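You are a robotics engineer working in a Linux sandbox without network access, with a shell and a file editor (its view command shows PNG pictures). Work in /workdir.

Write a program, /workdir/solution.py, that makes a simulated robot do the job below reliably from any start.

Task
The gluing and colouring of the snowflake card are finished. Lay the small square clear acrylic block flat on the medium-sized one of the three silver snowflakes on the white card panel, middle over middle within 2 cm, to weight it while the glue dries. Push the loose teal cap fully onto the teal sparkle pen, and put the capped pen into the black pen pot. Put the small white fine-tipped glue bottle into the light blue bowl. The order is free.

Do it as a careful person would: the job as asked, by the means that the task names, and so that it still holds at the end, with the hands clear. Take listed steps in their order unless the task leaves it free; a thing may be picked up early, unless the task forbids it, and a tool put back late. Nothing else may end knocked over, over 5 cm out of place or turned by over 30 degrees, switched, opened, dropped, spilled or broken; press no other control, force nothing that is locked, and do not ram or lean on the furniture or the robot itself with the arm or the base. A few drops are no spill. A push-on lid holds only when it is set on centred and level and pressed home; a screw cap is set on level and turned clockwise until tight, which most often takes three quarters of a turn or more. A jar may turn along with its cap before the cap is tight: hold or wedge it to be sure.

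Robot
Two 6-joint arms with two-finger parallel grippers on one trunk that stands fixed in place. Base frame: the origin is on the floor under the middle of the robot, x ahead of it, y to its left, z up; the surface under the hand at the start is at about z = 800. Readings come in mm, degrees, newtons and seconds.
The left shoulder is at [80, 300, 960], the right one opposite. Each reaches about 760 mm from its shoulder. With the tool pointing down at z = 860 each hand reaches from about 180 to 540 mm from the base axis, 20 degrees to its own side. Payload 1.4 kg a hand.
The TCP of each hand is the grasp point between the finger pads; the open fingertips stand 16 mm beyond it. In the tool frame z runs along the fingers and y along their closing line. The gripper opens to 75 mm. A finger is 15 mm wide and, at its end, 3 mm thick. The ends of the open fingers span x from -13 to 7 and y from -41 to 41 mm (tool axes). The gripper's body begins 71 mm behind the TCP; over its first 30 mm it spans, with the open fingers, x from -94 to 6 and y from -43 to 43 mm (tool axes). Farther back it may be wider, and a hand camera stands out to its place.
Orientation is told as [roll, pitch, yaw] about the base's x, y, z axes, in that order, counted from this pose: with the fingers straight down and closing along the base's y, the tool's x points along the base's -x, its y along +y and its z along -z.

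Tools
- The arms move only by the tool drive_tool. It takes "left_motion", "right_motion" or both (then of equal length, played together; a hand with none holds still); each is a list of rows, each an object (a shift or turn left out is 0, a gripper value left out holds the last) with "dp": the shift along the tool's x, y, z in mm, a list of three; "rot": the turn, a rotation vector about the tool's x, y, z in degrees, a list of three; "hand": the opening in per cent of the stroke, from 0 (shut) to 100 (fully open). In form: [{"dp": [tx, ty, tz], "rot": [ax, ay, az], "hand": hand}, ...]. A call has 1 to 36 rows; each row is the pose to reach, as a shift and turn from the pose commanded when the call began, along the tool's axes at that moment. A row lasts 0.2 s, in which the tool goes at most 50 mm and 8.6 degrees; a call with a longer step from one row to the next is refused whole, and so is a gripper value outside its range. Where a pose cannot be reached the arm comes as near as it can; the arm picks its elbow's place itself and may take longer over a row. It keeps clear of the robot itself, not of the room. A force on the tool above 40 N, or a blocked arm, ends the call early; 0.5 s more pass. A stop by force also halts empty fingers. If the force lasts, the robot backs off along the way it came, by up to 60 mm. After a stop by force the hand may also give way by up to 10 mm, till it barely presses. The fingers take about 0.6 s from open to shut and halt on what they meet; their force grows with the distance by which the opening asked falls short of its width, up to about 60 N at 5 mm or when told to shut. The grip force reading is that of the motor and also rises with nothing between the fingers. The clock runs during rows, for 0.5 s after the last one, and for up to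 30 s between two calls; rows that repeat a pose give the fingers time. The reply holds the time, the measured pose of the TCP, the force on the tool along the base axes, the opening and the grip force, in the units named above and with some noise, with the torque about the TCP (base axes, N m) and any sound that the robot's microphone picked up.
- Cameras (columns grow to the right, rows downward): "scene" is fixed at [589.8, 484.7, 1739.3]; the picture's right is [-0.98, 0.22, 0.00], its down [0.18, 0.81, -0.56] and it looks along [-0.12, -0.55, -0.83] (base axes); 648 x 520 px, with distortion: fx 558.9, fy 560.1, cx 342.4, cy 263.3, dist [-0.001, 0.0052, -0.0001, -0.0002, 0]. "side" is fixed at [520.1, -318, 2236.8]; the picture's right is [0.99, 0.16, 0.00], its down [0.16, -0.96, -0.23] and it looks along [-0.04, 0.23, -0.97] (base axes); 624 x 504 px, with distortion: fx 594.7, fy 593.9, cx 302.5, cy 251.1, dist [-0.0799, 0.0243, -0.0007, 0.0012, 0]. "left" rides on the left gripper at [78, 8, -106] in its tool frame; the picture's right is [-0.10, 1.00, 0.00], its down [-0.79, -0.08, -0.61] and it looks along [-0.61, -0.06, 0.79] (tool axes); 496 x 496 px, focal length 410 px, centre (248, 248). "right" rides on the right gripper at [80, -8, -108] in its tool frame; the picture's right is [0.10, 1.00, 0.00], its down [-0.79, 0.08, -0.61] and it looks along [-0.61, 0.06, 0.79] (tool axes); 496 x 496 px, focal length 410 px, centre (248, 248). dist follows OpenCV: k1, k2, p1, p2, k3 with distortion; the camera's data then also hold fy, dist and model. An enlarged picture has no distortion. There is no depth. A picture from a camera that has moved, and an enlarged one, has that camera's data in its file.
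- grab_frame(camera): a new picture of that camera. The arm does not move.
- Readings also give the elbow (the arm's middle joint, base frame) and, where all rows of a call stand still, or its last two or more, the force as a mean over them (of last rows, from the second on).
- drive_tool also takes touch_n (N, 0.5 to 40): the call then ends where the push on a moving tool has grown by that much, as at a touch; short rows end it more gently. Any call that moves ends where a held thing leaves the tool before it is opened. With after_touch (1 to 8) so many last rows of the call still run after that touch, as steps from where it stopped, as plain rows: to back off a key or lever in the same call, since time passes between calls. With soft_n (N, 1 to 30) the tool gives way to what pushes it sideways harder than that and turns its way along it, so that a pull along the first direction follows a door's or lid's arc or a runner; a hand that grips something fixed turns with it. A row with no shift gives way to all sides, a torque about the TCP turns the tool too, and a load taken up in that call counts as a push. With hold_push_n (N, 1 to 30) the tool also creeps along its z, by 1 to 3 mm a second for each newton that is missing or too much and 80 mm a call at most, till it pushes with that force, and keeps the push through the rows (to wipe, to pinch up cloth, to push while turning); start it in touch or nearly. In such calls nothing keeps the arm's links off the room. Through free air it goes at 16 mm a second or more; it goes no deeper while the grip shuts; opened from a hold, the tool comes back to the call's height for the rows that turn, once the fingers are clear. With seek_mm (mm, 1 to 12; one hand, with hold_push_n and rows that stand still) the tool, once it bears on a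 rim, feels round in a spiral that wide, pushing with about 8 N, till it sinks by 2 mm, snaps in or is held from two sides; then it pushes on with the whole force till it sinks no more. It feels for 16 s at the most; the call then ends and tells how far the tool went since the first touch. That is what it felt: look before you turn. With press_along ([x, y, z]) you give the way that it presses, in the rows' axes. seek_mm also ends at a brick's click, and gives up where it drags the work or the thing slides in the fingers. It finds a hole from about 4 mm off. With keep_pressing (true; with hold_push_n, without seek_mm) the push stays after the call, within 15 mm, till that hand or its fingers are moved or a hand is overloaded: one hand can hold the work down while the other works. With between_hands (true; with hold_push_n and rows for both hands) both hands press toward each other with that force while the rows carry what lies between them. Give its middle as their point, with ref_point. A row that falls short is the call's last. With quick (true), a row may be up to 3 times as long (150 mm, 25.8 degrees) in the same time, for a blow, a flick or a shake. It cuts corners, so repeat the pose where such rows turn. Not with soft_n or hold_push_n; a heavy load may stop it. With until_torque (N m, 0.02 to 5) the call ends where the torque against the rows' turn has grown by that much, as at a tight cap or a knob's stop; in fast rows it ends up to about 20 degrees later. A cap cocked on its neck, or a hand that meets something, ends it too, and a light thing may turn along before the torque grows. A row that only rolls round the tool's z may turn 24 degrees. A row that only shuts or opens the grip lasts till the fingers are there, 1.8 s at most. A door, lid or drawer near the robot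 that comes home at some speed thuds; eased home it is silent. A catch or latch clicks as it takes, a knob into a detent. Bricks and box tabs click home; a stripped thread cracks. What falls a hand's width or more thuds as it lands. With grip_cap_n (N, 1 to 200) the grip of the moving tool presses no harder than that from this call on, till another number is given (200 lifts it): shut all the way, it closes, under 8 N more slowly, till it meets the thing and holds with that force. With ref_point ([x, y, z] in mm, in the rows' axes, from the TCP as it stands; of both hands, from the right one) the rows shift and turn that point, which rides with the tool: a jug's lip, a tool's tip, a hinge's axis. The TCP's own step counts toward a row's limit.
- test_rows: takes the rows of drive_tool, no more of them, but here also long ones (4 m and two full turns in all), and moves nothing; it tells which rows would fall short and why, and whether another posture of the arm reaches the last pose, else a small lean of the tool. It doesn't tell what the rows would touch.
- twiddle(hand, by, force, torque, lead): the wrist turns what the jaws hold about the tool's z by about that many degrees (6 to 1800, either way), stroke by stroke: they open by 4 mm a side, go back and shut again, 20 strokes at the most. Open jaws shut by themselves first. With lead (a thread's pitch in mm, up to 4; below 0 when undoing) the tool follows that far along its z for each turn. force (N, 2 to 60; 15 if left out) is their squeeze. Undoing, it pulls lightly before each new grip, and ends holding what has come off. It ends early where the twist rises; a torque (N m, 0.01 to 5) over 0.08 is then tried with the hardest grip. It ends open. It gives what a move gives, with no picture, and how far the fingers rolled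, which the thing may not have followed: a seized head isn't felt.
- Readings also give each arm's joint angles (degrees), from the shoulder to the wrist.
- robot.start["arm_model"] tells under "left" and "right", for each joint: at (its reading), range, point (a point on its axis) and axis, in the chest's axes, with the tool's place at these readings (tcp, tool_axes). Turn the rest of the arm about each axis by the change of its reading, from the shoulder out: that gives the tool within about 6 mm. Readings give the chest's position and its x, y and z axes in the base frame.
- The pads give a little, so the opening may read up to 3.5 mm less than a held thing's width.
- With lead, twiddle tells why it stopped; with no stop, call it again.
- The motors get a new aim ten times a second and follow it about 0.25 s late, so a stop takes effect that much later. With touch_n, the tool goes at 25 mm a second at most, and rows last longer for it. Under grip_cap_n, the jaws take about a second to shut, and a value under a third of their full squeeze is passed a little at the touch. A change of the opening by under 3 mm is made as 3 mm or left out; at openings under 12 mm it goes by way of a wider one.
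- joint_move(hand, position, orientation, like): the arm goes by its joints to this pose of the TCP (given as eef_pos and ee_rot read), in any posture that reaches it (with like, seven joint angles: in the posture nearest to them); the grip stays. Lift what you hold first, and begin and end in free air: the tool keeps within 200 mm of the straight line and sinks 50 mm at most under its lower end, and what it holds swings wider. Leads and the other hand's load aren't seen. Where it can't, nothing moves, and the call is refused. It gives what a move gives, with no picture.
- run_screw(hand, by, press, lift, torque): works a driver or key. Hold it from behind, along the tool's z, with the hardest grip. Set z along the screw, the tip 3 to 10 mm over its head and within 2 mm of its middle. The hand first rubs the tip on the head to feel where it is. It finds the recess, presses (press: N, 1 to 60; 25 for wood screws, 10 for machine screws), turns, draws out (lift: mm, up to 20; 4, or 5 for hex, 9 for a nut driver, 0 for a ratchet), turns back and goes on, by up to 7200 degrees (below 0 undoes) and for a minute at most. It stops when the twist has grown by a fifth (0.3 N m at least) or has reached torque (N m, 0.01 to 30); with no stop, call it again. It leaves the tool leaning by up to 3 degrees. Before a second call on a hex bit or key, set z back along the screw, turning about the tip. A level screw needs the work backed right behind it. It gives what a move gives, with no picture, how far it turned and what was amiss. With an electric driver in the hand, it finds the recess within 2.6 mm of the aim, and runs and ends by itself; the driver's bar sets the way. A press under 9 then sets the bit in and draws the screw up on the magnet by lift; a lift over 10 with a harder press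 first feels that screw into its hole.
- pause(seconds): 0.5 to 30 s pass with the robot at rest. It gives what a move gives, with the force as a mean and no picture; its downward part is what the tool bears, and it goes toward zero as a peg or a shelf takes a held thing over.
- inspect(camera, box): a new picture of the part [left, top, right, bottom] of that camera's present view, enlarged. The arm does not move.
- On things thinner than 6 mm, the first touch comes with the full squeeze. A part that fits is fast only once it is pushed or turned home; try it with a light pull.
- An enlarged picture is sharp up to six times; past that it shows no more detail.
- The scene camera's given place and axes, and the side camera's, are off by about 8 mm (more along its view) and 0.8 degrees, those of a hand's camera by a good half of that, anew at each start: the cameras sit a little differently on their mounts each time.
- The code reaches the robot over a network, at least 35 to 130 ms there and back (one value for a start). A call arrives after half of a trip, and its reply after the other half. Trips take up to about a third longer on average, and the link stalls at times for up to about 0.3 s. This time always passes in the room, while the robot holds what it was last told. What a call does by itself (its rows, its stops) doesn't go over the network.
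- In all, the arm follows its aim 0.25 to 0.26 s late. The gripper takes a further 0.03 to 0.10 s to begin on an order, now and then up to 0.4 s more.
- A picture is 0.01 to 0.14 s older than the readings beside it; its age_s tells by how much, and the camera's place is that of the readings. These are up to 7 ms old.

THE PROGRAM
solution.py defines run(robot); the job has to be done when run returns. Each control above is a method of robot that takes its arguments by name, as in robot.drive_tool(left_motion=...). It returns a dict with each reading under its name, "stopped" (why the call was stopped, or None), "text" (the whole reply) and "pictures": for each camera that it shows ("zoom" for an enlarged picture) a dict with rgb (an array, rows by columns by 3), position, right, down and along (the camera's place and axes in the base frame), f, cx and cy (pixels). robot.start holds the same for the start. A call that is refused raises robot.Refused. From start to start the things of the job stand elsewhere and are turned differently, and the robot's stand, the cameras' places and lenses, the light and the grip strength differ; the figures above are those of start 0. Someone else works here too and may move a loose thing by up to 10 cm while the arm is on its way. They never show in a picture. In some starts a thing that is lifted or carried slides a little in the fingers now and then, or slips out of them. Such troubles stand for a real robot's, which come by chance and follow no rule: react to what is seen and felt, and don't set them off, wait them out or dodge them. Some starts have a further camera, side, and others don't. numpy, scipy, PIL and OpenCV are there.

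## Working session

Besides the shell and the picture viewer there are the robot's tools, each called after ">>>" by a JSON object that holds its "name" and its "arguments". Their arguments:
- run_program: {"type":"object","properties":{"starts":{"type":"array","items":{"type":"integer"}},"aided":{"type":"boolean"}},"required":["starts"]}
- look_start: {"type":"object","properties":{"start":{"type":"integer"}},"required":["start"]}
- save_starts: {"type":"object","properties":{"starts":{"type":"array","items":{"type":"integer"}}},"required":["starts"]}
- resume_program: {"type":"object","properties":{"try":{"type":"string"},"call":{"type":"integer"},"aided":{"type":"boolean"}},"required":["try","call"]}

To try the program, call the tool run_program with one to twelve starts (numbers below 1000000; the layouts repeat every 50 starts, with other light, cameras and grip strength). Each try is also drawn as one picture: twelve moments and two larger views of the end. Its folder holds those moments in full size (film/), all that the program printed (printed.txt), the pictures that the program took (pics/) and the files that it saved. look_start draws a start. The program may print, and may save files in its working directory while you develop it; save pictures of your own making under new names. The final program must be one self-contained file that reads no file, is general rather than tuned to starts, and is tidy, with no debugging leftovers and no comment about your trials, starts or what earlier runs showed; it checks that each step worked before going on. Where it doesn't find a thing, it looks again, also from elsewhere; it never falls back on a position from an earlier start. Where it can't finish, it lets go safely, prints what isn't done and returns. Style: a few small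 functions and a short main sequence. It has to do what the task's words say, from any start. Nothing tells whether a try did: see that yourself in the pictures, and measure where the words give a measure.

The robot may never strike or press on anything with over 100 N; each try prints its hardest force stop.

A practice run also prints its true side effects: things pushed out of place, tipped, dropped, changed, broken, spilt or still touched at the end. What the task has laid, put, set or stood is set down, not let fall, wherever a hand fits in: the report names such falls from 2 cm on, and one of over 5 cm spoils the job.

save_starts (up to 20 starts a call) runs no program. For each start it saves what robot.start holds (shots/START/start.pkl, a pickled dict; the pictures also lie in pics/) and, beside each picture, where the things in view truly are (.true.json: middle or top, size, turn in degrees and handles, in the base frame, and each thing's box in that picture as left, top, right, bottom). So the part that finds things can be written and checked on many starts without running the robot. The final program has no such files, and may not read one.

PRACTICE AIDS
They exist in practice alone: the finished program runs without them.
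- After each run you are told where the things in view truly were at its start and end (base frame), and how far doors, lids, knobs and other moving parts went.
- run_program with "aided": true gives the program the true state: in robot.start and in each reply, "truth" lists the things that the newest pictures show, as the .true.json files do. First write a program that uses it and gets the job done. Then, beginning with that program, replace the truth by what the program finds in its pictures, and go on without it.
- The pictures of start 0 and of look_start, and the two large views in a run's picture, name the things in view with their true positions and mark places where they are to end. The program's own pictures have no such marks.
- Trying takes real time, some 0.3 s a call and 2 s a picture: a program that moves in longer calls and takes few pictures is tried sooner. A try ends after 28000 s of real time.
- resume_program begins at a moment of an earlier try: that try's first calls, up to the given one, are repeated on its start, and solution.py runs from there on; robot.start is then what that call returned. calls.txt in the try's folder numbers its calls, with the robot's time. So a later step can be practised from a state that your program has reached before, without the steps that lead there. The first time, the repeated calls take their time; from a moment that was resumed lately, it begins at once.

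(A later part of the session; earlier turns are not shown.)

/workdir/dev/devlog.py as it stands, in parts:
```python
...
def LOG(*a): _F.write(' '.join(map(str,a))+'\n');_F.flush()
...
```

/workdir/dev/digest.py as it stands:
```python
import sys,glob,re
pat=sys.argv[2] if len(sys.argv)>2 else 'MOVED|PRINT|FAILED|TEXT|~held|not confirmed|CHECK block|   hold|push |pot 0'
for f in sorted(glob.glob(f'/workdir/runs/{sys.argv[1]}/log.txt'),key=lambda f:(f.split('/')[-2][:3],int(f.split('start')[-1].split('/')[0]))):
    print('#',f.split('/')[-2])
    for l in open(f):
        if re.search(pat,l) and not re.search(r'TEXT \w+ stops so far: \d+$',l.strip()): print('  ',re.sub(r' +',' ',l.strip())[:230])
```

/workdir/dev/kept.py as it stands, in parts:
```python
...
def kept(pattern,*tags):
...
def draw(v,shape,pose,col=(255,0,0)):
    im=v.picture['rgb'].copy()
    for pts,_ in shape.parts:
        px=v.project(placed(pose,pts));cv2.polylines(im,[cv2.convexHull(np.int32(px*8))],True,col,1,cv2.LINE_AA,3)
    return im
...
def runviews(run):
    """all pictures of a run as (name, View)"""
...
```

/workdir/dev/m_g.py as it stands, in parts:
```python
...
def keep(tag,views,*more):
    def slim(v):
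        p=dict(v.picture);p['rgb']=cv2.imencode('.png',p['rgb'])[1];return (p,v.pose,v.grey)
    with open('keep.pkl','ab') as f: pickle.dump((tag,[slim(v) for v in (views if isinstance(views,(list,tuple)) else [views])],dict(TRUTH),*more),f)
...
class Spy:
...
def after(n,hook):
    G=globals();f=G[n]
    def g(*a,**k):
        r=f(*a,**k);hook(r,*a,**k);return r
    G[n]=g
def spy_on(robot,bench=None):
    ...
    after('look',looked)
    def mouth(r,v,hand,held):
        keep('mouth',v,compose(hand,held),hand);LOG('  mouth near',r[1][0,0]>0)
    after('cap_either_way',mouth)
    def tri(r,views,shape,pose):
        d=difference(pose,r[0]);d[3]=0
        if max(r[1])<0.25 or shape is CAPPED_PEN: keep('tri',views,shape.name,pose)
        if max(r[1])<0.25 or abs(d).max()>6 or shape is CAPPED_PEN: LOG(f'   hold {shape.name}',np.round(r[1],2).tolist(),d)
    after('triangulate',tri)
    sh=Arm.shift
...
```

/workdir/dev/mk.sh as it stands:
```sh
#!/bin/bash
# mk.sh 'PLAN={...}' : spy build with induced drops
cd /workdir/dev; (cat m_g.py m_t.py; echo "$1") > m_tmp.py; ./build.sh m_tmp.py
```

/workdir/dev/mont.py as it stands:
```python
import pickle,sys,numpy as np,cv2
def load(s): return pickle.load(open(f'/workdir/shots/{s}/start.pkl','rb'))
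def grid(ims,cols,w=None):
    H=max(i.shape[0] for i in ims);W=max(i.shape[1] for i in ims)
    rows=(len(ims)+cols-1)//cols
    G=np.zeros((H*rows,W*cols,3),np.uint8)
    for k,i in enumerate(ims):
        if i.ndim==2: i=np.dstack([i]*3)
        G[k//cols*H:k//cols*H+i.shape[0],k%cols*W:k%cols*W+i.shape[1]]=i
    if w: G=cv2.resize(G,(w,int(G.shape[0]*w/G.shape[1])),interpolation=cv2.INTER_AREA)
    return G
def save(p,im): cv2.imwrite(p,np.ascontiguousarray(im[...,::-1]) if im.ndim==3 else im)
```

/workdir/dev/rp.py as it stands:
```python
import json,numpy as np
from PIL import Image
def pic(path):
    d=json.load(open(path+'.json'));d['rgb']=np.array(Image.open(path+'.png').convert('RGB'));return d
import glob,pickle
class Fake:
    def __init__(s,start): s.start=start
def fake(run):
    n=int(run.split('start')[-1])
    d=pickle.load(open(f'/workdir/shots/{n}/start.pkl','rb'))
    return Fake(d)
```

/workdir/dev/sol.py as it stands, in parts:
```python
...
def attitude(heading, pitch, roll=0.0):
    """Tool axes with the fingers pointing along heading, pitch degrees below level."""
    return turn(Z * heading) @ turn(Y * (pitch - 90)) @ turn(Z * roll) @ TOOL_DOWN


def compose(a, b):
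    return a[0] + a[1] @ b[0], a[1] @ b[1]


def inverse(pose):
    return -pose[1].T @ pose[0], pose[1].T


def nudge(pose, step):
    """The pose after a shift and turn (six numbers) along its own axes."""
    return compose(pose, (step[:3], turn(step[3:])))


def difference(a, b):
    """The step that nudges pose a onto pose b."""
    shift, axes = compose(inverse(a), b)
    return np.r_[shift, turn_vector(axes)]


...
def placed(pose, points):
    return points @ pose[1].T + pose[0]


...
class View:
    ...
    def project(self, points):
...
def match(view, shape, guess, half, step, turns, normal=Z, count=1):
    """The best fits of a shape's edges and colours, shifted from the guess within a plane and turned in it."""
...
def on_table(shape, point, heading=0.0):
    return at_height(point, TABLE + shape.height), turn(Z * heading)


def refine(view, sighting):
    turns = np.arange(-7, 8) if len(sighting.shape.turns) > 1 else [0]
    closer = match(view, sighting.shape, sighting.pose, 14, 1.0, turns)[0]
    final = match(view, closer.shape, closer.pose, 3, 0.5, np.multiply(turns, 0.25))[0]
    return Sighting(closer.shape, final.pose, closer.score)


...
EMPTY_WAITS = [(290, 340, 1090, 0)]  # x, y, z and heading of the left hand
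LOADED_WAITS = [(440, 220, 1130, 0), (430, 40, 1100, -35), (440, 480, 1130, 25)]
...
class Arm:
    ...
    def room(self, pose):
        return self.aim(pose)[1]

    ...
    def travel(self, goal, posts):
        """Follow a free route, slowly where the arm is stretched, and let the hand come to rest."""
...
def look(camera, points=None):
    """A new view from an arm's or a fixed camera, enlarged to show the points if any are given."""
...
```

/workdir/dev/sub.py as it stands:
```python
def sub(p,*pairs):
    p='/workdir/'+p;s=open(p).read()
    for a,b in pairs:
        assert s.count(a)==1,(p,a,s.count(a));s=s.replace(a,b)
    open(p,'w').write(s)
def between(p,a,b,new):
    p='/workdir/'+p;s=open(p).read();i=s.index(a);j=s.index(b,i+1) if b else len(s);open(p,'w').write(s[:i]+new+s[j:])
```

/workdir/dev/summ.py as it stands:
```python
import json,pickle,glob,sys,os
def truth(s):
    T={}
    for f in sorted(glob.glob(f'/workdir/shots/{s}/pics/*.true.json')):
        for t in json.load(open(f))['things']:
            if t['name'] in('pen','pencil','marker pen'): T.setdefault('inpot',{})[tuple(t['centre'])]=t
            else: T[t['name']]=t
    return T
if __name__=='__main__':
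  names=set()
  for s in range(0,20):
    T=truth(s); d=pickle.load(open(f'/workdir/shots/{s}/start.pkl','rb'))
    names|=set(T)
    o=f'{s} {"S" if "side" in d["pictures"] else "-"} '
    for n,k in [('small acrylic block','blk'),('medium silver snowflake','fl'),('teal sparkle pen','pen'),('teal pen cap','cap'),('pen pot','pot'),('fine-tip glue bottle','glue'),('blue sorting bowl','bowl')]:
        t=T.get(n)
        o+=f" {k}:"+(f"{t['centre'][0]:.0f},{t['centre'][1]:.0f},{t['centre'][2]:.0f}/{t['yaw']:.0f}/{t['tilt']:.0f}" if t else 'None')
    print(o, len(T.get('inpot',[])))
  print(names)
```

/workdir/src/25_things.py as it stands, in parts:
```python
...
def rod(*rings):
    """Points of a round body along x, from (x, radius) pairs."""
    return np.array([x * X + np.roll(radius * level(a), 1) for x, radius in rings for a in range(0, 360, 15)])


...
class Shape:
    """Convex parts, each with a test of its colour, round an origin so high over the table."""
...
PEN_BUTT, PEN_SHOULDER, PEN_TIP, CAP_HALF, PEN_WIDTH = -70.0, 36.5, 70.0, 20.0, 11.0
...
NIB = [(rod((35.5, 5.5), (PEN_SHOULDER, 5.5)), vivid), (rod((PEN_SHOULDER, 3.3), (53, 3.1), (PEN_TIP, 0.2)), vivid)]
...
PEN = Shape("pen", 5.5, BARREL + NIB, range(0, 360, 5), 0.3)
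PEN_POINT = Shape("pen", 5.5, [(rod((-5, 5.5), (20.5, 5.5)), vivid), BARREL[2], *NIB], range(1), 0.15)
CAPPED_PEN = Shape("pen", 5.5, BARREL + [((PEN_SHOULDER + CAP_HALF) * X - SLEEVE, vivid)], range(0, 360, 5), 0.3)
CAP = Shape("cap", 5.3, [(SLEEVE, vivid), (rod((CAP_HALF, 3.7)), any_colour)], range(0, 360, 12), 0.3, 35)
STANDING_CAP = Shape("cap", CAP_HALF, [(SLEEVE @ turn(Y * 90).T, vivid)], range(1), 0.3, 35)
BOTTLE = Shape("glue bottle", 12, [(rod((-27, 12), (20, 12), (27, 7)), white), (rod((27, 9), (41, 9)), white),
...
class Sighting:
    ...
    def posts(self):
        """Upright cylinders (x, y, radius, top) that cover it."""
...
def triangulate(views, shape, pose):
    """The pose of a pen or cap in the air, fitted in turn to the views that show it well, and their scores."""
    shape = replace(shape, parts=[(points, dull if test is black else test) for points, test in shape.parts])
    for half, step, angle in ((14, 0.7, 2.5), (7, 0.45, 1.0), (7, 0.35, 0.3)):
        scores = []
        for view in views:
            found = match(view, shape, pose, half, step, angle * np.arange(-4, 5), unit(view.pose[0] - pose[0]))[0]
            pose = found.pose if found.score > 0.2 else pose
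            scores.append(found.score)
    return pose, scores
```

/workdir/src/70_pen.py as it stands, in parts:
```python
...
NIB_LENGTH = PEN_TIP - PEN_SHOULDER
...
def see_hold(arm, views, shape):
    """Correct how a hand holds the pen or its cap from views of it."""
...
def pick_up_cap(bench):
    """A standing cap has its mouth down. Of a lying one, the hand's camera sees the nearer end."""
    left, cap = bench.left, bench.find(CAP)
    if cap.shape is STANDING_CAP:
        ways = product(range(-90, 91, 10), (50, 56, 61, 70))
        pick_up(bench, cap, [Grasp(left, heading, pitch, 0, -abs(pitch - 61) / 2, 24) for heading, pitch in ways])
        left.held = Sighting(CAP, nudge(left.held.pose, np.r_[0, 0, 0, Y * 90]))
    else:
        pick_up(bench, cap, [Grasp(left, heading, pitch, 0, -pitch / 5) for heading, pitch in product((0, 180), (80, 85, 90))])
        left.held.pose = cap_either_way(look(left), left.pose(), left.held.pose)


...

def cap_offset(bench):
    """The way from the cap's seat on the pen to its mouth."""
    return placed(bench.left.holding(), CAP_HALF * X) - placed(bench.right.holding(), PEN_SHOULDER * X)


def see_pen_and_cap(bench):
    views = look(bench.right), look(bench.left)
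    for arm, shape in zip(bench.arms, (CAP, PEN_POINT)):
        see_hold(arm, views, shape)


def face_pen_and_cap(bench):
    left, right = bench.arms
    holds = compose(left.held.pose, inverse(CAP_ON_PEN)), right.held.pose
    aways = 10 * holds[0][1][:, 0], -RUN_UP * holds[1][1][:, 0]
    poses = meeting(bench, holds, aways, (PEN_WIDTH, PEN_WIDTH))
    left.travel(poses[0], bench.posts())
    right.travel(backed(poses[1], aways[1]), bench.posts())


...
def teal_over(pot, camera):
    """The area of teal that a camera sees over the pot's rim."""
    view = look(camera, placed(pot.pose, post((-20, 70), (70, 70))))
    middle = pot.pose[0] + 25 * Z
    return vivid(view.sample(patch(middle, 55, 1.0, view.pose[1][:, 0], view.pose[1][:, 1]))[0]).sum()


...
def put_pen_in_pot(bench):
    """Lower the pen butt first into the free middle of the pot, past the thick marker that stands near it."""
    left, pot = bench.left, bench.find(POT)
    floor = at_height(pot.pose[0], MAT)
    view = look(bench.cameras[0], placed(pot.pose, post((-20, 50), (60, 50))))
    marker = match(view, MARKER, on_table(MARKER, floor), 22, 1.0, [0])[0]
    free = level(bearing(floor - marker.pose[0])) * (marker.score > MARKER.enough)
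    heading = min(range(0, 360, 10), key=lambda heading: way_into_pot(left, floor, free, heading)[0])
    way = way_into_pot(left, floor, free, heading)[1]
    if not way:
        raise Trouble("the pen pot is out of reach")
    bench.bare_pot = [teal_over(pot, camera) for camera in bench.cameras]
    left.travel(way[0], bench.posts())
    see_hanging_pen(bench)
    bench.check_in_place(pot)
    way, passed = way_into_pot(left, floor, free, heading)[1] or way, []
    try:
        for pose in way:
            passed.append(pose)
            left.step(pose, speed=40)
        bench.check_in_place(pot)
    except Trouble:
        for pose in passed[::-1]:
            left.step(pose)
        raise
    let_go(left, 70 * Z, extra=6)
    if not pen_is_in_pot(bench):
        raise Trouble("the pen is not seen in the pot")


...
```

View /workdir/v/a.png

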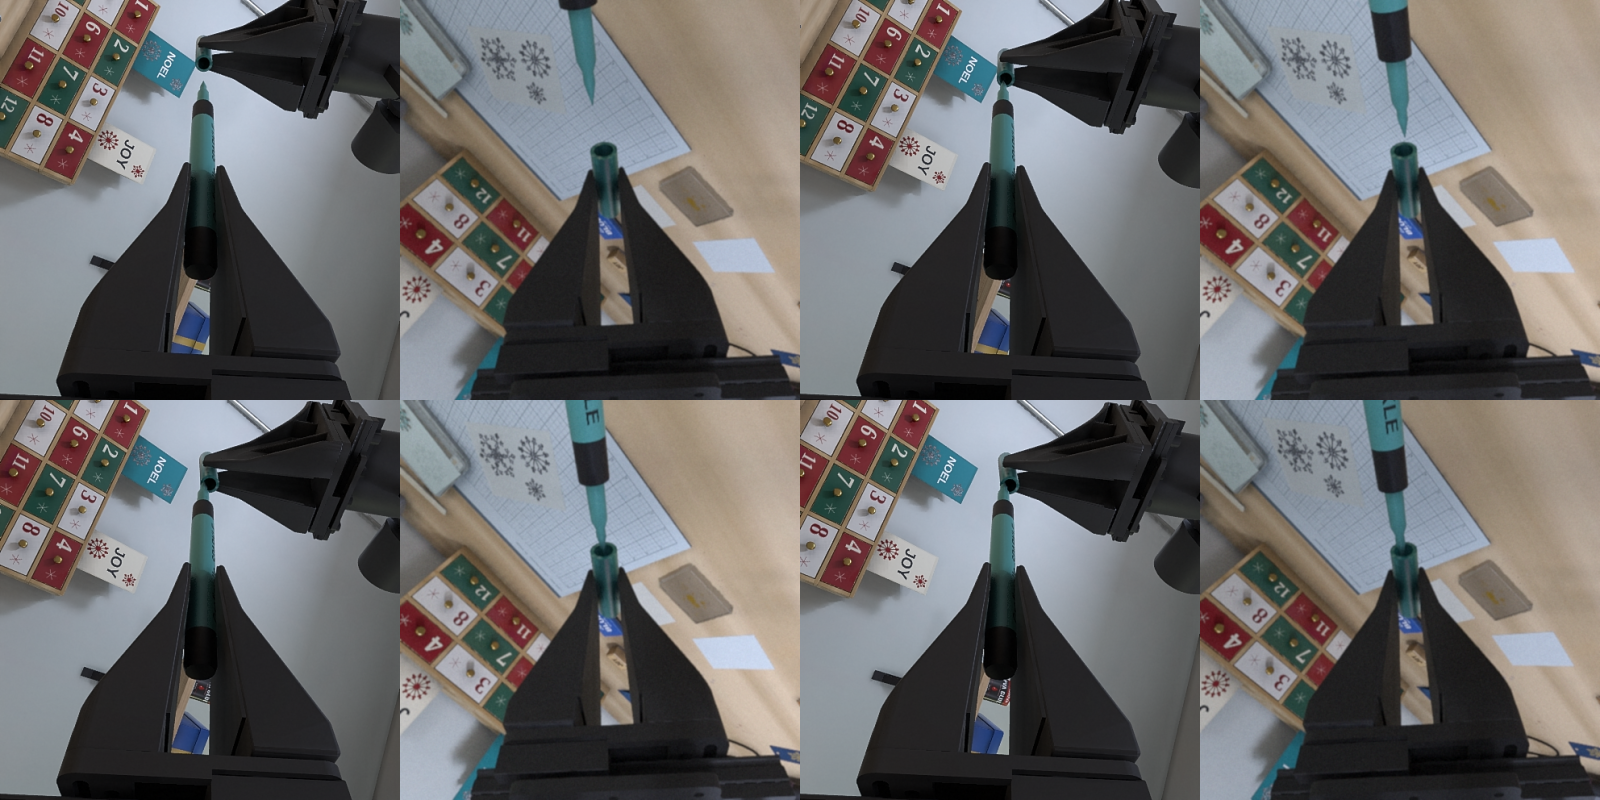

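```bash
cd /workdir/dev; python3 - <<'E'
from sub import *
sub('src/25_things.py',
("BARREL[2], *NIB], range(1), 0.15)","BARREL[2], *NIB], PEN.turns, 0.15)"),
("STANDING_CAP = ","""MOUTH = Shape("cap", 5.3, [(rod((CAP_HALF - 0.1, 5.3)), vivid), CAP.parts[1]], range(1), 0.35)\nSTANDING_CAP = """),
("""    for half, step, angle in ((14""","""    turns = np.arange(-4, 5) if len(shape.turns) > 1 else np.zeros(1)\n    for half, step, angle in ((14"""),
("angle * np.arange(-4, 5), unit","angle * turns, unit"),("found.score > 0.2 else","found.score > 0.22 else"))
between('src/70_pen.py',"        left.held.pose = cap_either_way","def cap_offset",'''        holds = left.held.pose, nudge(left.held.pose, np.r_[0, 0, 0, Y * 180])
        far, near = sorted(holds, key=lambda held: held[1][0, 0])
        score, = triangulate([look(left)], MOUTH, compose(left.pose(), near))[1]
        left.held.pose = near if score > MOUTH.enough else far


''')
between('src/70_pen.py',"def see_pen_and_cap","def face_pen_and_cap",'''def see_pen_and_cap(bench):
    """A cap that lies across the fingers shows little but its mouth, and that only until the nib is there."""
    left, right = bench.arms
    views = look(right), look(left)
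    if abs(left.held.pose[1][2, 0]) > 0.5:
        see_hold(left, views, CAP)
    elif np.linalg.norm(cap_offset(bench)) > NIB_LENGTH + 6:
        see_hold(left, views, MOUTH)
    see_hold(right, views, PEN_POINT)


''')
sub('src/70_pen.py',("""    bench.bare_pot = [teal_over(pot, camera) for camera in bench.cameras]
    left.travel(way[0], bench.posts())
""","""    bare = [teal_over(pot, camera) for camera in bench.cameras]
    left.travel(way[0], bench.posts())
    bench.bare_pot = bare
"""))
sub('dev/m_g.py',("""    def mouth(r,v,hand,held):
        keep('mouth',v,compose(hand,held),hand);LOG('  mouth near',r[1][0,0]>0)
    after('cap_either_way',mouth)
""",""),("        d=difference(pose,r[0]);d[3]=0\n","        d=difference(pose,r[0]);d[3]=0\n        if shape is MOUTH: LOG('  mouth',np.round(r[1],2).tolist(),d[:3])\n        if len(views)==1: keep('mouth',views,pose,bench.left.pose())\n"))
E
./build.sh m_g.py; cat > k28.py <<'E'
from kept import *
ims=[]
for run,tag,vs,T,hold,pose in kept('03*','mouth'):
    v=vs[0];held=compose(inverse(pose),hold)
    near, far = sorted((held, nudge(held, np.r_[0, 0, 0, Y * 180])), key=lambda pose: -pose[1][0, 0])
    cap,sc = triangulate([v], MOUTH, compose(pose, near))
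    print(run,np.round(sc,2).tolist(),difference(compose(pose,near),cap)[:3])
    px=v.project(placed(cap,12*X)).astype(int);ims.append(cv2.resize(draw(v,MOUTH,cap)[px[1]-40:px[1]+40,px[0]-40:px[0]+40],None,fx=2.5,fy=2.5,interpolation=cv2.INTER_CUBIC))
save('/workdir/v/mouth.png',grid(ims,8))
E
timeout 100 python3 k28.py
```

```text
UNDEFINED tweak in run
032_start24 [0.5] [-1.  -1.  -0.9]
032_start24 [0.04] [0. 0. 0.]
034_start28 [0.52] [ 0.3  0.4 -0.2]
034_start29 [0.04] [0. 0. 0.]
034_start30 [0.59] [-1.  -0.1  1. ]
034_start30 [0.53] [-0.2  0.3  0.2]
034_start34 [0.39] [-1.7  0.1 -1.6]
```

View /workdir/v/mouth.png

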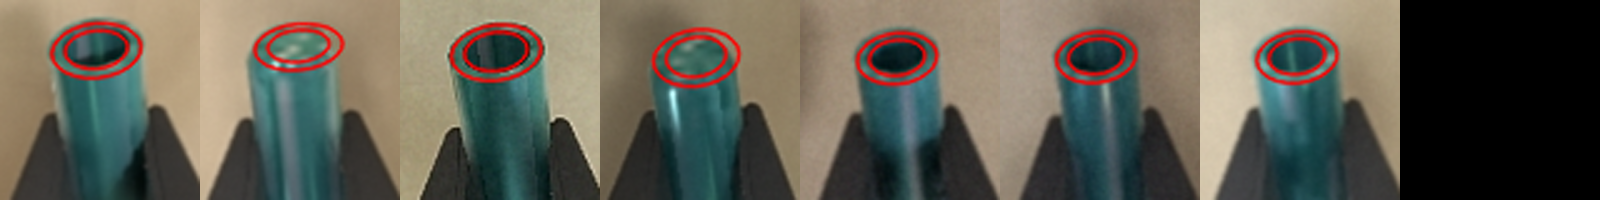

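```bash
cd /workdir/dev; python3 - <<'E'
from sub import *
sub('src/25_things.py',("CAP.parts[1]], range(1), 0.35)","CAP.parts[1]], range(1), 0.2)"))
E
./mk.sh "PLAN={30:('c','CAP','left',2),35:('c','CAPPED_PEN','left',2),11:('pcl','CAP','left',999),37:('pcl','CAP','left',999),38:('pcl','CAP','left',999),39:('pcl','CAP','left',999)}"
```

```text
(no output)
```

>>> {"name": "run_program", "arguments": {"starts": [30,35,11,37,38,39], "aided": true}}

```text
start 30: the program ran to its end; ended at 622 s after 417 calls; force stops 0; side effects: none; picture: runs/035_start30/film.png
truly, at the start (base frame, mm): small acrylic block middle [442.0, -58.0, 805.0], turned 5.0 degrees; medium silver snowflake middle [677.0, -47.0, 804.0], turned -88.0 degrees; teal sparkle pen middle [445.0, 49.0, 806.0], turned -90.0 degrees; pen pot middle [398.0, 298.0, 849.0], turned -87.0 degrees; fine-tip glue bottle middle [525.0, -170.0, 812.0], turned -90.0 degrees; blue sorting bowl middle [450.0, -348.0, 821.0], turned 49.0 degrees; pencil middle [427.0, 284.0, 889.0], turned 154.0 degrees; pen middle [422.0, 313.0, 875.0], turned -151.0 degrees; marker pen middle [399.0, 315.0, 871.0], turned 20.0 degrees; pen middle [399.0, 270.0, 875.0], turned 95.0 degrees; pen middle [375.0, 281.0, 875.0], turned 33.0 degrees; pencil middle [369.0, 312.0, 889.0], turned -25.0 degrees; large acrylic block middle [605.0, 225.0, 806.0], turned -82.0 degrees; white background card middle [620.0, 350.0, 800.0], turned -94.0 degrees; glue nozzle middle [565.0, -170.0, 812.0], turned -90.0 degrees; teal pen cap middle [510.0, 80.0, 820.0], turned -90.0 degrees
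truly, at the end (base frame, mm): small acrylic block middle [442.0, -58.0, 805.0], turned 5.0 degrees; medium silver snowflake middle [677.0, -47.0, 804.0], turned -88.0 degrees; teal sparkle pen middle [400.0, 291.0, 873.0], turned -24.0 degrees; pen pot middle [398.0, 298.0, 849.0], turned -87.0 degrees; fine-tip glue bottle middle [525.0, -170.0, 812.0], turned -90.0 degrees; blue sorting bowl middle [450.0, -348.0, 821.0], turned 49.0 degrees; teal pen cap middle [400.0, 291.0, 929.0], turned 175.0 degrees; pencil middle [369.0, 312.0, 889.0], turned -25.0 degrees; pen middle [375.0, 281.0, 875.0], turned 33.0 degrees; pencil middle [427.0, 284.0, 889.0], turned 154.0 degrees; pen middle [399.0, 270.0, 875.0], turned 95.0 degrees; marker pen middle [399.0, 315.0, 871.0], turned 20.0 degrees; pen middle [422.0, 313.0, 875.0], turned -151.0 degrees; glue nozzle middle [565.0, -170.0, 812.0], turned -90.0 degrees; silver sparkle pen middle [614.0, -418.0, 806.0], turned 95.0 degrees; large acrylic block middle [605.0, 225.0, 806.0], turned -82.0 degrees

start 35: the program ran to its end; ended at 576 s after 355 calls; force stops 0; side effects: pen teal on the floor; pen teal/cap on the floor; picture: runs/035_start35/film.png
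truly, at the start (base frame, mm): small acrylic block middle [475.0, 0.0, 805.0], turned 60.0 degrees; medium silver snowflake middle [727.0, 53.0, 804.0], turned -88.0 degrees; teal sparkle pen middle [495.0, 149.0, 806.0], turned -90.0 degrees; pen pot middle [493.0, 300.0, 849.0], turned -169.0 degrees; fine-tip glue bottle middle [575.0, -70.0, 812.0], turned -90.0 degrees; blue sorting bowl middle [516.0, -286.0, 821.0], turned -44.0 degrees; pen middle [465.0, 296.0, 875.0], turned 13.0 degrees; pen middle [473.0, 321.0, 875.0], turned -49.0 degrees; pencil middle [483.0, 270.0, 889.0], turned 72.0 degrees; pencil middle [503.0, 330.0, 889.0], turned -107.0 degrees; marker pen middle [510.0, 301.0, 871.0], turned -63.0 degrees; pen middle [511.0, 278.0, 875.0], turned 127.0 degrees; silver sparkle pen middle [664.0, -318.0, 806.0], turned 95.0 degrees; teal pen cap middle [560.0, 180.0, 820.0], turned -90.0 degrees; silver pen cap middle [669.0, -374.0, 806.0], turned 95.0 degrees; gold sparkle pen middle [701.0, -322.0, 806.0], turned 98.0 degrees
truly, at the end (base frame, mm): small acrylic block middle [475.0, 0.0, 805.0], turned 60.0 degrees; medium silver snowflake middle [727.0, 53.0, 804.0], turned -88.0 degrees; teal sparkle pen middle [502.0, 335.0, 6.0], turned -68.0 degrees; pen pot middle [493.0, 300.0, 849.0], turned -169.0 degrees; fine-tip glue bottle middle [575.0, -70.0, 812.0], turned -90.0 degrees; blue sorting bowl middle [516.0, -286.0, 821.0], turned -44.0 degrees; pen middle [465.0, 296.0, 875.0], turned 13.0 degrees; pen middle [473.0, 321.0, 875.0], turned -49.0 degrees; pencil middle [483.0, 270.0, 889.0], turned 72.0 degrees; pencil middle [503.0, 330.0, 889.0], turned -107.0 degrees; pen middle [511.0, 278.0, 875.0], turned 127.0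 degrees; marker pen middle [510.0, 301.0, 871.0], turned -63.0 degrees
truly, parts that move: die press crank turns from 0 (shut) to 1440 (open) degrees: 0 at the start, 0 to 0 on the way, 0 at the end

start 11: the program ran to its end; ended at 745 s after 468 calls; force stops 0; side effects: none; picture: runs/035_start11/film.png
truly, at the start (base frame, mm): small acrylic block middle [492.0, 82.0, 805.0], turned -117.0 degrees; medium silver snowflake middle [727.0, 103.0, 804.0], turned -88.0 degrees; teal sparkle pen middle [495.0, 199.0, 806.0], turned -90.0 degrees; pen pot middle [424.0, 323.0, 849.0], turned -99.0 degrees; fine-tip glue bottle middle [575.0, -20.0, 812.0], turned -90.0 degrees; blue sorting bowl middle [455.0, -242.0, 821.0], turned 102.0 degrees; pencil middle [449.0, 303.0, 889.0], turned 142.0 degrees; pen middle [451.0, 332.0, 875.0], turned -163.0 degrees; pen middle [419.0, 295.0, 875.0], turned 83.0 degrees; marker pen middle [429.0, 339.0, 871.0], turned 7.0 degrees; pen middle [398.0, 312.0, 875.0], turned 21.0 degrees; pencil middle [399.0, 343.0, 889.0], turned -37.0 degrees; teal pen cap middle [560.0, 230.0, 820.0], turned -90.0 degrees; large acrylic block middle [655.0, 375.0, 806.0], turned -82.0 degrees; white background card middle [670.0, 500.0, 800.0], turned -94.0 degrees; silver sparkle pen middle [664.0, -268.0, 806.0], turned 95.0 degrees
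truly, at the end (base frame, mm): small acrylic block middle [718.0, 105.0, 809.0], turned -107.0 degrees; medium silver snowflake middle [727.0, 103.0, 804.0], turned -88.0 degrees; teal sparkle pen middle [433.0, -28.0, 806.0], turned -140.0 degrees; pen pot middle [424.0, 323.0, 849.0], turned -99.0 degrees; fine-tip glue bottle middle [455.0, -241.0, 827.0], turned -41.0 degrees; blue sorting bowl middle [455.0, -242.0, 821.0], turned 101.0 degrees; pencil middle [399.0, 343.0, 889.0], turned -37.0 degrees; pen middle [398.0, 312.0, 875.0], turned 21.0 degrees; pen middle [419.0, 295.0, 875.0], turned 83.0 degrees; pencil middle [449.0, 303.0, 889.0], turned 142.0 degrees; marker pen middle [429.0, 339.0, 871.0], turned 7.0 degrees; pen middle [451.0, 332.0, 875.0], turned -163.0 degrees; glue nozzle middle [480.0, -212.0, 839.0], turned -41.0 degrees; teal pen cap middle [397.0, 15.0, 806.0], turned 40.0 degrees

start 37: the program ran to its end; ended at 397 s after 276 calls; force stops 0; side effects: none; picture: runs/035_start37/film.png
truly, at the start (base frame, mm): small acrylic block middle [465.0, -12.0, 805.0], turned 15.0 degrees; medium silver snowflake middle [727.0, 3.0, 804.0], turned -88.0 degrees; teal sparkle pen middle [495.0, 99.0, 806.0], turned -90.0 degrees; pen pot middle [430.0, 299.0, 849.0], turned -129.0 degrees; fine-tip glue bottle middle [575.0, -120.0, 812.0], turned -90.0 degrees; blue sorting bowl middle [459.0, -268.0, 821.0], turned 54.0 degrees; pen middle [401.0, 302.0, 875.0], turned -9.0 degrees; pen middle [412.0, 278.0, 875.0], turned 53.0 degrees; pencil middle [418.0, 329.0, 889.0], turned -67.0 degrees; marker pen middle [442.0, 311.0, 871.0], turned -22.0 degrees; pencil middle [442.0, 269.0, 889.0], turned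 112.0 degrees; pen middle [458.0, 294.0, 875.0], turned 167.0 degrees; silver sparkle pen middle [664.0, -368.0, 806.0], turned 95.0 degrees; glue nozzle middle [615.0, -120.0, 812.0], turned -90.0 degrees; silver pen cap middle [669.0, -424.0, 806.0], turned 95.0 degrees; teal pen cap middle [560.0, 130.0, 820.0], turned -90.0 degrees
truly, at the end (base frame, mm): small acrylic block middle [724.0, 2.0, 809.0], turned 24.0 degrees; medium silver snowflake middle [727.0, 3.0, 804.0], turned -88.0 degrees; teal sparkle pen middle [434.0, 299.0, 873.0], turned 1.0 degrees; pen pot middle [430.0, 299.0, 849.0], turned -129.0 degrees; fine-tip glue bottle middle [464.0, -268.0, 828.0], turned -93.0 degrees; blue sorting bowl middle [459.0, -268.0, 821.0], turned 54.0 degrees; teal pen cap middle [434.0, 299.0, 929.0], turned -77.0 degrees; pencil middle [418.0, 329.0, 889.0], turned -67.0 degrees; pen middle [401.0, 302.0, 874.0], turned -9.0 degrees; pen middle [412.0, 278.0, 875.0], turned 53.0 degrees; pencil middle [442.0, 269.0, 889.0], turned 112.0 degrees; marker pen middle [443.0, 312.0, 871.0], turned -22.0 degrees; pen middle [458.0, 294.0, 875.0], turned 167.0 degrees; glue nozzle middle [501.0, -267.0, 841.0], turned -93.0 degrees

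start 38: the program ran to its end; ended at 740 s after 521 calls; force stops 0; side effects: none; picture: runs/035_start38/film.png
truly, at the start (base frame, mm): small acrylic block middle [475.0, 40.0, 805.0], turned -114.0 degrees; medium silver snowflake middle [727.0, 103.0, 804.0], turned -88.0 degrees; teal sparkle pen middle [495.0, 199.0, 806.0], turned -90.0 degrees; pen pot middle [513.0, 330.0, 849.0], turned -7.0 degrees; fine-tip glue bottle middle [575.0, -20.0, 812.0], turned -90.0 degrees; blue sorting bowl middle [494.0, -270.0, 821.0], turned -168.0 degrees; pencil middle [494.0, 304.0, 889.0], turned 55.0 degrees; marker pen middle [497.0, 334.0, 871.0], turned 100.0 degrees; pen middle [503.0, 356.0, 875.0], turned -71.0 degrees; pen middle [525.0, 304.0, 875.0], turned 113.0 degrees; pencil middle [532.0, 356.0, 889.0], turned -126.0 degrees; pen middle [541.0, 326.0, 875.0], turned 175.0 degrees; teal pen cap middle [560.0, 230.0, 820.0], turned -90.0 degrees; silver sparkle pen middle [664.0, -268.0, 806.0], turned 95.0 degrees; silver pen cap middle [669.0, -324.0, 806.0], turned 95.0 degrees; medium snowflake die middle [645.0, -425.0, 800.0], turned -90.0 degrees
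truly, at the end (base frame, mm): small acrylic block middle [727.0, 101.0, 809.0], turned -107.0 degrees; medium silver snowflake middle [727.0, 102.0, 804.0], turned -88.0 degrees; teal sparkle pen middle [517.0, 328.0, 873.0], turned -10.0 degrees; pen pot middle [513.0, 330.0, 849.0], turned -7.0 degrees; fine-tip glue bottle middle [496.0, -271.0, 828.0], turned -90.0 degrees; blue sorting bowl middle [494.0, -270.0, 821.0], turned -168.0 degrees; teal pen cap middle [517.0, 328.0, 929.0], turned -145.0 degrees; pencil middle [494.0, 304.0, 889.0], turned 55.0 degrees; pen middle [503.0, 356.0, 875.0], turned -71.0 degrees; marker pen middle [497.0, 334.0, 871.0], turned 100.0 degrees; pencil middle [532.0, 356.0, 889.0], turned -126.0 degrees; pen middle [525.0, 304.0, 875.0], turned 113.0 degrees; pen middle [541.0, 326.0, 875.0], turned 175.0 degrees; glue nozzle middle [534.0, -271.0, 840.0], turned -90.0 degrees

start 39: the program ran to its end; ended at 413 s after 276 calls; force stops 0; side effects: none; picture: runs/035_start39/film.png
truly, at the start (base frame, mm): small acrylic block middle [440.0, 69.0, 805.0], turned -3.0 degrees; medium silver snowflake middle [627.0, 53.0, 804.0], turned -88.0 degrees; teal sparkle pen middle [395.0, 149.0, 806.0], turned -90.0 degrees; pen pot middle [437.0, 305.0, 849.0], turned 138.0 degrees; fine-tip glue bottle middle [475.0, -70.0, 812.0], turned -90.0 degrees; blue sorting bowl middle [324.0, -199.0, 821.0], turned -143.0 degrees; pencil middle [467.0, 315.0, 889.0], turned -160.0 degrees; marker pen middle [448.0, 292.0, 871.0], turned -115.0 degrees; pen middle [442.0, 333.0, 875.0], turned -102.0 degrees; pen middle [430.0, 278.0, 875.0], turned 74.0 degrees; pen middle [417.0, 324.0, 875.0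], turned -40.0 degrees; pencil middle [407.0, 295.0, 889.0], turned 19.0 degrees; large acrylic block middle [555.0, 325.0, 806.0], turned -82.0 degrees; teal pen cap middle [460.0, 180.0, 820.0], turned -90.0 degrees; cream note card middle [655.0, 325.0, 800.0], turned -87.0 degrees; silver sparkle pen middle [564.0, -318.0, 806.0], turned 95.0 degrees
truly, at the end (base frame, mm): small acrylic block middle [629.0, 52.0, 809.0], turned -23.0 degrees; medium silver snowflake middle [626.0, 53.0, 804.0], turned -88.0 degrees; teal sparkle pen middle [439.0, 305.0, 873.0], turned -36.0 degrees; pen pot middle [437.0, 305.0, 849.0], turned 138.0 degrees; fine-tip glue bottle middle [323.0, -197.0, 828.0], turned -11.0 degrees; blue sorting bowl middle [324.0, -199.0, 821.0], turned -143.0 degrees; teal pen cap middle [439.0, 305.0, 929.0], turned -151.0 degrees; pencil middle [407.0, 295.0, 889.0], turned 19.0 degrees; pen middle [417.0, 324.0, 875.0], turned -40.0 degrees; pen middle [442.0, 333.0, 874.0], turned -102.0 degrees; pen middle [430.0, 278.0, 875.0], turned 74.0 degrees; pencil middle [467.0, 315.0, 889.0], turned -160.0 degrees; marker pen middle [448.0, 292.0, 871.0], turned -116.0 degrees; glue nozzle middle [329.0, -160.0, 840.0], turned -11.0 degrees; large acrylic block middle [555.0, 325.0, 806.0], turned -82.0 degrees; silver sparkle pen middle [564.0, -318.0, 806.0], turned 95.0 degrees
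```

```bash
cd /workdir; python3 dev/digest.py '035_*' 'MOVED|PRINT|CRASH|TEXT|mouth|== set|~held|CHECK block' | grep -v "joint 4 at its end" | cut -c1-150
```

```text
# 035_start11
   ~held fine-tip glue bottle right off in tool by [-7.4 3.3 3. ] right 210.1
   == set_down 272s [-11. -19. 99. 74. 83. -13.] [-13. -26. 102. 69. 83. -9.]
   272s PRINT Setback: the pen had to be moved first.
   422s PRINT Setback: the left hand does not reach so far.
   431s PRINT Setback: the left hand does not reach so far.
   == set_down 493s [-10. -19. 99. 73. 84. -13.] [-13. -26. 102. 69. 83. -9.]
   ~held teal sparkle pen right off in tool by [5.9 4.6 6.2] right 573.2
   595s PRINT Setback: the left hand does not reach so far.
   598s PRINT Setback: the left hand does not reach so far.
   == set_down 660s [-11. -19. 100. 73. 84. -13.] [-13. -26. 102. 69. 82. -9.]
   688s PRINT Setback: the left hand misses the block.
   ~MOVED small acrylic block [492. 82. 805.] -> [540. 5. 805.] yaw -116.0 tilt 0 between 678s and 701s
   CHECK block 0.44 seen [-8. 1.1 5. ] true [-9. 2. 5.]
   745s PRINT Not done: the pen is not capped and in the pot.
# 035_start30
   PRINT induced drop CAP [ 432.1 92. 1044.5]
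   TEXT left heard: thud, thud
   233s PRINT Setback: the left hand has lost the cap.
   == set_down 301s [-14. -26. 102. 69. 81. -13.] [-15. -24. 102. 69. 80. -11.]
   == set_down 386s [-13. -25. 101. 68. 82. -13.] [45. 22. 65. 65. 89. 1.]
   386s PRINT Setback: the cap had to be moved first.
   mouth [0.51] [-1. -0.3 -1. ]
   mouth [0.64, 0.54] [-1.7 0.6 -0.6]
   mouth [0.62, 0.54] [ 0.9 0.3 -0.1]
   mouth [0.59, 0.55] [ 0.5 -0.1 -0.3]
   mouth [0.6, 0.56] [-0.5 0.1 0.1]
   mouth [0.64, 0.53] [-0.3 -0. 0.5]
   mouth [0.6, 0.53] [ 1.7 -0.4 -0.3]
   mouth [0.59, 0.53] [-1.9 0.3 0.1]
   621s PRINT Done.
# 035_start35
   PRINT induced drop CAPPED_PEN [ 457.1 219.9 1054.2]
   TEXT left heard: thud, thud
   TEXT left heard: thud, thud
   282s PRINT Setback: the left hand has lost the pen.
   349s PRINT Setback: the pen is not to be seen.
   420s PRINT Setback: the pen is not to be seen.
   494s PRINT Setback: the pen is not to be seen.
   562s PRINT Setback: the pen is not to be seen.
   576s PRINT Not done: the pen is not capped and in the pot.
# 035_start37
   ~held teal sparkle pen left off in tool by [ 4.8 -1.3 -6.5] scene 325.1
   CHECK block 0.48 seen [-2.2 -0.4 5. ] true [-3. -1. 5.]
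   397s PRINT Done.
# 035_start38
   ~held teal sparkle pen left off in tool by [32.3 0.9 5.4] left 221.5
   ~held teal sparkle pen right off in tool by [ -2.4 3.1 -33.4] scene 244.0
   340s PRINT Setback: the cap does not snap on.
   411s PRINT Setback: the cap does not snap on.
   == set_down 446s [-14. -24. 101. 69. 80. -12.] [14. 11. 61. 74. 98. 11.]
   == set_down 506s [-15. -25. 101. 69. 79. -13.] [-13. -26. 103. 68. 82. -11.]
   ~held teal sparkle pen left off in tool by [1.5 2. 0.7] left 551.7
   ~held teal sparkle pen right off in tool by [ 3.6 4.2 -0.9] scene 574.7
   CHECK block 0.47 seen [-0.1 -0.8 5. ] true [ 0. -1. 5.]
   740s PRINT Done.
# 035_start39
   CHECK block 0.46 seen [ 2.4 -0.4 5. ] true [ 3. -1. 5.]
   413s PRINT Done.
```

```bash
cd /workdir; sed -n '/put_glue_in_bowl/,/446s/p' runs/035_start38/log.txt | cut -c1-250 | head -60; echo; sed -n '/272s PRINT/,/493s/p' runs/035_start11/log.txt | cut -c1-250
```

```text
== put_glue_in_bowl 179s [-12. -25. 103.  68.  84. -10.] [  5.   9. 129. -10.  93.   1.]
184s inspect scene bowl@[ 498.9 -269.3  841. ]/0:0.65 -> bowl@[ 498.9 -269.3  841. ]/0:0.53 cpu0.1
CHECK glue scene True 0.21 bowl 0.53
184s inspect scene bowl@[ 498.9 -269.3  841. ]/0:0.53 -> bowl@[ 498.9 -269.3  841. ]/0:0.52 cpu0.1
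CHECK glue side True 0.46 bowl 0.52
184s inspect scene pen@[496.4 166.2 805.5]/-90:0.38 -> pen@[496.4 166.2 805.5]/-90:0.38 cpu0.4
184s best_grasp pen@[496.4 166.2 805.5]/-90:0.38 -> left h0 p90 a25 cpu0.1
  confirm pen 0.37 [-0.5  2.   0. ]
  grip left 10.6 30.4 [495.1 143.6 816.3] [1.2, 0.3, 1.2]
206s lift pen@[496.4 166.2 805.5]/-90:0.38 left h0 p90 a25 -> left cpu0.7
   ~held teal sparkle pen left off in tool by [32.3  0.9  5.4] left 221.5
  grip right 10.4 57.8 [ 474.6   12.1 1027.7] [-1.8, -2.9, 0.7]
== pass_pen 244s [-15. -24. 101.  70.  79. -13.] [14. 12. 59. 75. 98. 10.]
   ~held teal sparkle pen right off in tool by [ -2.4   3.1 -33.4] scene 244.0
244s inspect scene cap@[560.9 230.7 820. ]/0:0.61 -> cap@[560.9 230.7 820. ]/0:0.64 cpu0.0
244s best_grasp cap@[560.9 230.7 820. ]/0:0.64 -> left h40 p56 a0 cpu0.2
  confirm cap 0.57 [-1.5  0.   0. ]
  grip left 12.8 29.9 [554.8 226.5 839.8] [0.8, -0.6, 2.0]
263s lift cap@[560.9 230.7 820. ]/0:0.64 left h40 p56 a0 -> left cpu0.4
   hold pen [0.21, 0.01] [0. 0. 0. 0. 0. 0.]
   hold pen [0.22, 0.01] [0. 0. 0. 0. 0. 0.]
   hold pen [0.22, 0.0] [-0.4 -0.5  0.4  0.   0.5 -0.1]
   hold pen [0.21, 0.01] [0. 0. 0. 0. 0. 0.]
   hold pen [0.2, 0.01] [0. 0. 0. 0. 0. 0.]
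   hold pen [0.23, 0.01] [ 0.  -0.1 -0.9  0.  -1.7  0.2]
   hold pen [0.2, 0.0] [0. 0. 0. 0. 0. 0.]
   hold pen [0.2, 0.01] [0. 0. 0. 0. 0. 0.]
   hold pen [0.2, 0.01] [0. 0. 0. 0. 0. 0.]
   hold pen [0.21, 0.01] [0. 0. 0. 0. 0. 0.]
   hold pen [0.24, 0.05] [-0.  -0.1 -0.6  0.  -1.5  0.2]
   hold pen [0.24, 0.17] [-0.2 -0.3  0.3  0.   0.8 -0.1]
  creep 29 68/4.0 66/1.0 64/1.5 60/2.9 57/0.8 50/6.5 48/1.3 44/2.7 42/0.7 37/0.2 32/3.9 70/1.7 68/2.2 65/4.7 63/1.0 59/1.1 54/0.6 49/1.6 45/0.7 41/0.9 36/0.5 32/1.9 28/1.2 24/0.6 19/0.8 14/0.5 5/5.0 8/3.1 5/1.5 ang [ 1.3 -1.4]
340s PRINT Setback: the cap does not snap on.
   hold pen [0.2, 0.04] [0. 0. 0. 0. 0. 0.]
   hold pen [0.21, 0.04] [0. 0. 0. 0. 0. 0.]
   hold pen [0.2, 0.04] [0. 0. 0. 0. 0. 0.]
   hold pen [0.2, 0.02] [-1.  -1.3  1.5  0.   0.6 -0.1]
   hold pen [0.23, 0.02] [ 0.3  0.4 -0.   0.   0.   0. ]
   hold pen [0.23, 0.04] [-0.1 -0.1 -0.4  0.  -0.6  0.1]
   hold pen [0.24, 0.05] [ 0.2  0.3  0.4  0.  -0.2  0. ]
   hold pen [0.22, 0.05] [-0.3 -0.4 -0.4  0.   0.   0. ]
   hold pen [0.15, 0.22] [ 0.6  1.2 -0.8  0.   0.1  0.7]
   hold pen [0.08, 0.24] [ 4.3 -1.3 -4.6  0.   0.3  2.1]
  creep 18 139/22.2 69/2.5 67/3.9 66/0.6 62/0.8 57/1.2 54/0.4 49/0.9 45/0.7 40/0.3 37/1.1 33/1.8 28/1.0 23/0.4 20/0.3 14/2.1 6/5.5 7/2.9 ang [0.4 1.1]
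411s PRINT Setback: the cap does not snap on.
446s inspect scene cap@[447.7 -49.4 805.3]/0:1.00 -> cap@[442.9 -54.1 805.3]/-110:0.59 cpu0.1

272s PRINT Setback: the pen had to be moved first.
281s inspect scene pen@[446.1   2.6 805.5]/-70:0.65 -> pen@[446.1   2.6 805.5]/-70:0.63 cpu0.4
281s best_grasp pen@[446.1   2.6 805.5]/-70:0.63 -> left h0 p70 a10 cpu0.1
  confirm pen 0.63 [ 0.9 -3.9  0. ]
  grip left 10.4 28.5 [449.   -8.3 820.9] [1.5, -0.2, 4.6]
302s lift pen@[446.1   2.6 805.5]/-70:0.63 left h0 p70 a10 -> left cpu0.4
  grip right 10.4 59.2 [ 433.4  -33.2 1034.3] [0.4, 0.7, -1.0]
== pass_pen 344s [-11. -20.  99.  73.  83. -13.] [15. 12. 59. 74. 99. 13.]
344s inspect scene cap@[562.5 227.6 820. ]/0:0.46 -> cap@[562.5 227.6 820. ]/0:0.46 cpu0.0
344s best_grasp cap@[562.5 227.6 820. ]/0:0.46 -> left h40 p56 a0 cpu0.4
  confirm cap 0.59 [-0.5  2.5  0. ]
  grip left 12.6 35.1 [558.1 226.7 836.2] [-2.2, 0.5, 0.7]
366s lift cap@[562.5 227.6 820. ]/0:0.46 left h40 p56 a0 -> left cpu0.5
  creep 17 69/1.7 67/1.4 63/3.1 60/1.1 56/1.0 55/4.5 52/0.7 48/0.8 44/0.9 39/1.2 36/0.6 30/1.1 26/0.6 22/0.6 17/0.7 10/2.0 7/1.7 ang [3.3 0.4]
  push 15.0 ['stopped', 'text', 'time', 'chest position', 'chest axes', 'truth', 'pictures', 'arm_model', 'heard']
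== cap_pen 422s [ 3. 45. 61. 63. 24. 58.] [-13. -25. 102.  69.  82.  -9.]
422s PRINT Setback: the left hand does not reach so far.
431s PRINT Setback: the left hand does not reach so far.
   hold pen [0.51, 0.39] [-0.5  1.9  0.8  0.   0.2 -4.6]
  grip right 10.5 31.4 [490.  -55.1 979.6] [-3.3, -1.2, 1.2]
== pass_pen 475s [-11. -20.  99.  73.  84. -13.] [15. 12. 59. 75. 99. 13.]
493s inspect scene pen@[437.1 -27.7 805.5]/0:1.00 -> pen@[437.8 -28.9 805.5]/130:0.60 cpu0.4
```

```bash
cd /workdir/dev; grep -n "inspect.*pen@" ../runs/035_start38/log.txt | head -4 | cut -c1-200; cat > k33.py <<'E'
from kept import *
for run in ('035_start11','035_start38','030_start17'):
    b,names,get=runviews(run)
    for a in b.arms:
        print(run,a.name,a.errors[:6],a.errors[21:],[[round(a.room((np.array([x,y*a.side,z]),attitude(h*a.side,p))),1) for p in (55,45)] for x,y,z,h in EMPTY_WAITS+LOADED_WAITS])
b,names,get=runviews('035_start38');print(names[:60])
T=truth(38);ims=[]
for run,tag,vs,T_,name,pose in kept('035_start38','confirm'):
    if name=='pen':
        v=vs[0];ims.append(draw(v,PEN,pose))
        s=refine(v,match(v,PEN,on_table(PEN,T['teal sparkle pen']['centre'],90),10,1.5,[0])[0]);print(s.score);break
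for n in names:
    if 'zoom' in n:
        v=get(n);px=v.project(np.array([495,199,806.]))
        if (px>100).all() and (px<450).all() and int(n.split('_')[0])>60:
            s=refine(v,match(v,PEN,on_table(PEN,T['teal sparkle pen']['centre'],90),10,1.5,[0])[0]);print(n,s.score,v.pose[0]);ims.append(v.picture['rgb'])
            if len(ims)==3: break
save('/workdir/v/a.png',grid(ims,4,1500))
E
timeout 200 python3 k33.py
```

```text
5:128s inspect scene pen@[496.4 166.2 805.5]/-90:0.36 -> pen@[496.4 166.2 805.5]/-90:0.38 cpu0.4
34:184s inspect scene pen@[496.4 166.2 805.5]/-90:0.38 -> pen@[496.4 166.2 805.5]/-90:0.38 cpu0.4
81:506s inspect scene pen@[441.1 104.1 805.5]/0:1.00 -> pen@[440.7 105.2 805.5]/70:0.32 cpu0.4
82:506s inspect scene pen@[429.2  73.5 805.5]/-110:0.61 -> pen@[429.2  73.5 805.5]/-110:0.72 cpu0.4
035_start11 left [ 0.  -0.1 -0.  -7.9 -0.1  3.4] [-30.8   1.9   2.3] [[np.float64(14.5), np.float64(25.3)], [np.float64(2.5), np.float64(22.0)], [np.float64(-34.4), np.float64(27.5)], [np.float64(-35.6), np.float64(21.7)]]
035_start11 right [ 0.  -0.2  0.1 -0.  -0.5 -1.3] [ 2.  -3.3  0.6] [[np.float64(19.1), np.float64(28.7)], [np.float64(13.7), np.float64(30.3)], [np.float64(17.8), np.float64(37.6)], [np.float64(11.8), np.float64(31.1)]]
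035_start38 left [ 0.2 -0.1  0.2 -0.7  2.   0.6] [-1.6 -3.3  0.5] [[np.float64(18.6), np.float64(28.4)], [np.float64(12.8), np.float64(29.6)], [np.float64(16.9), np.float64(36.7)], [np.float64(10.4), np.float64(30.1)]]
035_start38 right [ 0.1 -0.1  0.2 -0.4  0.2  1.1] [ 0.8 -2.1  2. ] [[np.float64(19.1), np.float64(28.7)], [np.float64(13.7), np.float64(30.2)], [np.float64(17.9), np.float64(37.5)], [np.float64(11.8), np.float64(31.1)]]
030_start17 left [-0.4  0.   0.4  3.4 -1.4 -1. ] [17.6  1.2 -1.6] [[np.float64(19.3), np.float64(29.0)], [np.float64(13.7), np.float64(30.4)], [np.float64(17.9), np.float64(37.6)], [np.float64(11.8), np.float64(31.1)]]
030_start17 right [ 0.2  0.1  0.  -5.5  0.6 -1.7] [-22.3   0.5   3.6] [[np.float64(16.7), np.float64(27.2)], [np.float64(7.5), np.float64(25.7)], [np.float64(9.5), np.float64(31.8)], [np.float64(3.3), np.float64(25.6)]]
['000_scene', '000_left', '000_right', '000_side', '007_scene', '008_zoom', '009_zoom', '010_zoom', '011_zoom', '012_zoom', '013_zoom', '014_zoom', '015_zoom', '016_zoom', '017_zoom', '018_zoom', '021_left', '025_left', '030_left', '034_left', '039_left', '043_left', '049_right', '053_right', '058_right', '062_right', '066_right', '071_right', '074_zoom', '075_zoom', '076_zoom', '077_zoom', '078_zoom', '079_zoom', '080_zoom', '081_zoom', '082_zoom', '083_zoom', '084_zoom', '085_zoom', '086_zoom', '088_zoom', '089_zoom', '090_zoom', '091_zoom', '092_scene', '093_zoom', '094_zoom', '095_zoom', '096_zoom', '101_right', '116_right', '123_right', '124_right', '127_zoom', '128_zoom', '129_zoom', '130_zoom', '131_zoom', '136_left']
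0.5144132518004508
079_zoom 0.2877587343878499 [ 727.2  692.8 1498.7]
080_zoom 0.30315272904734025 [ 727.2  692.8 1498.7]
```

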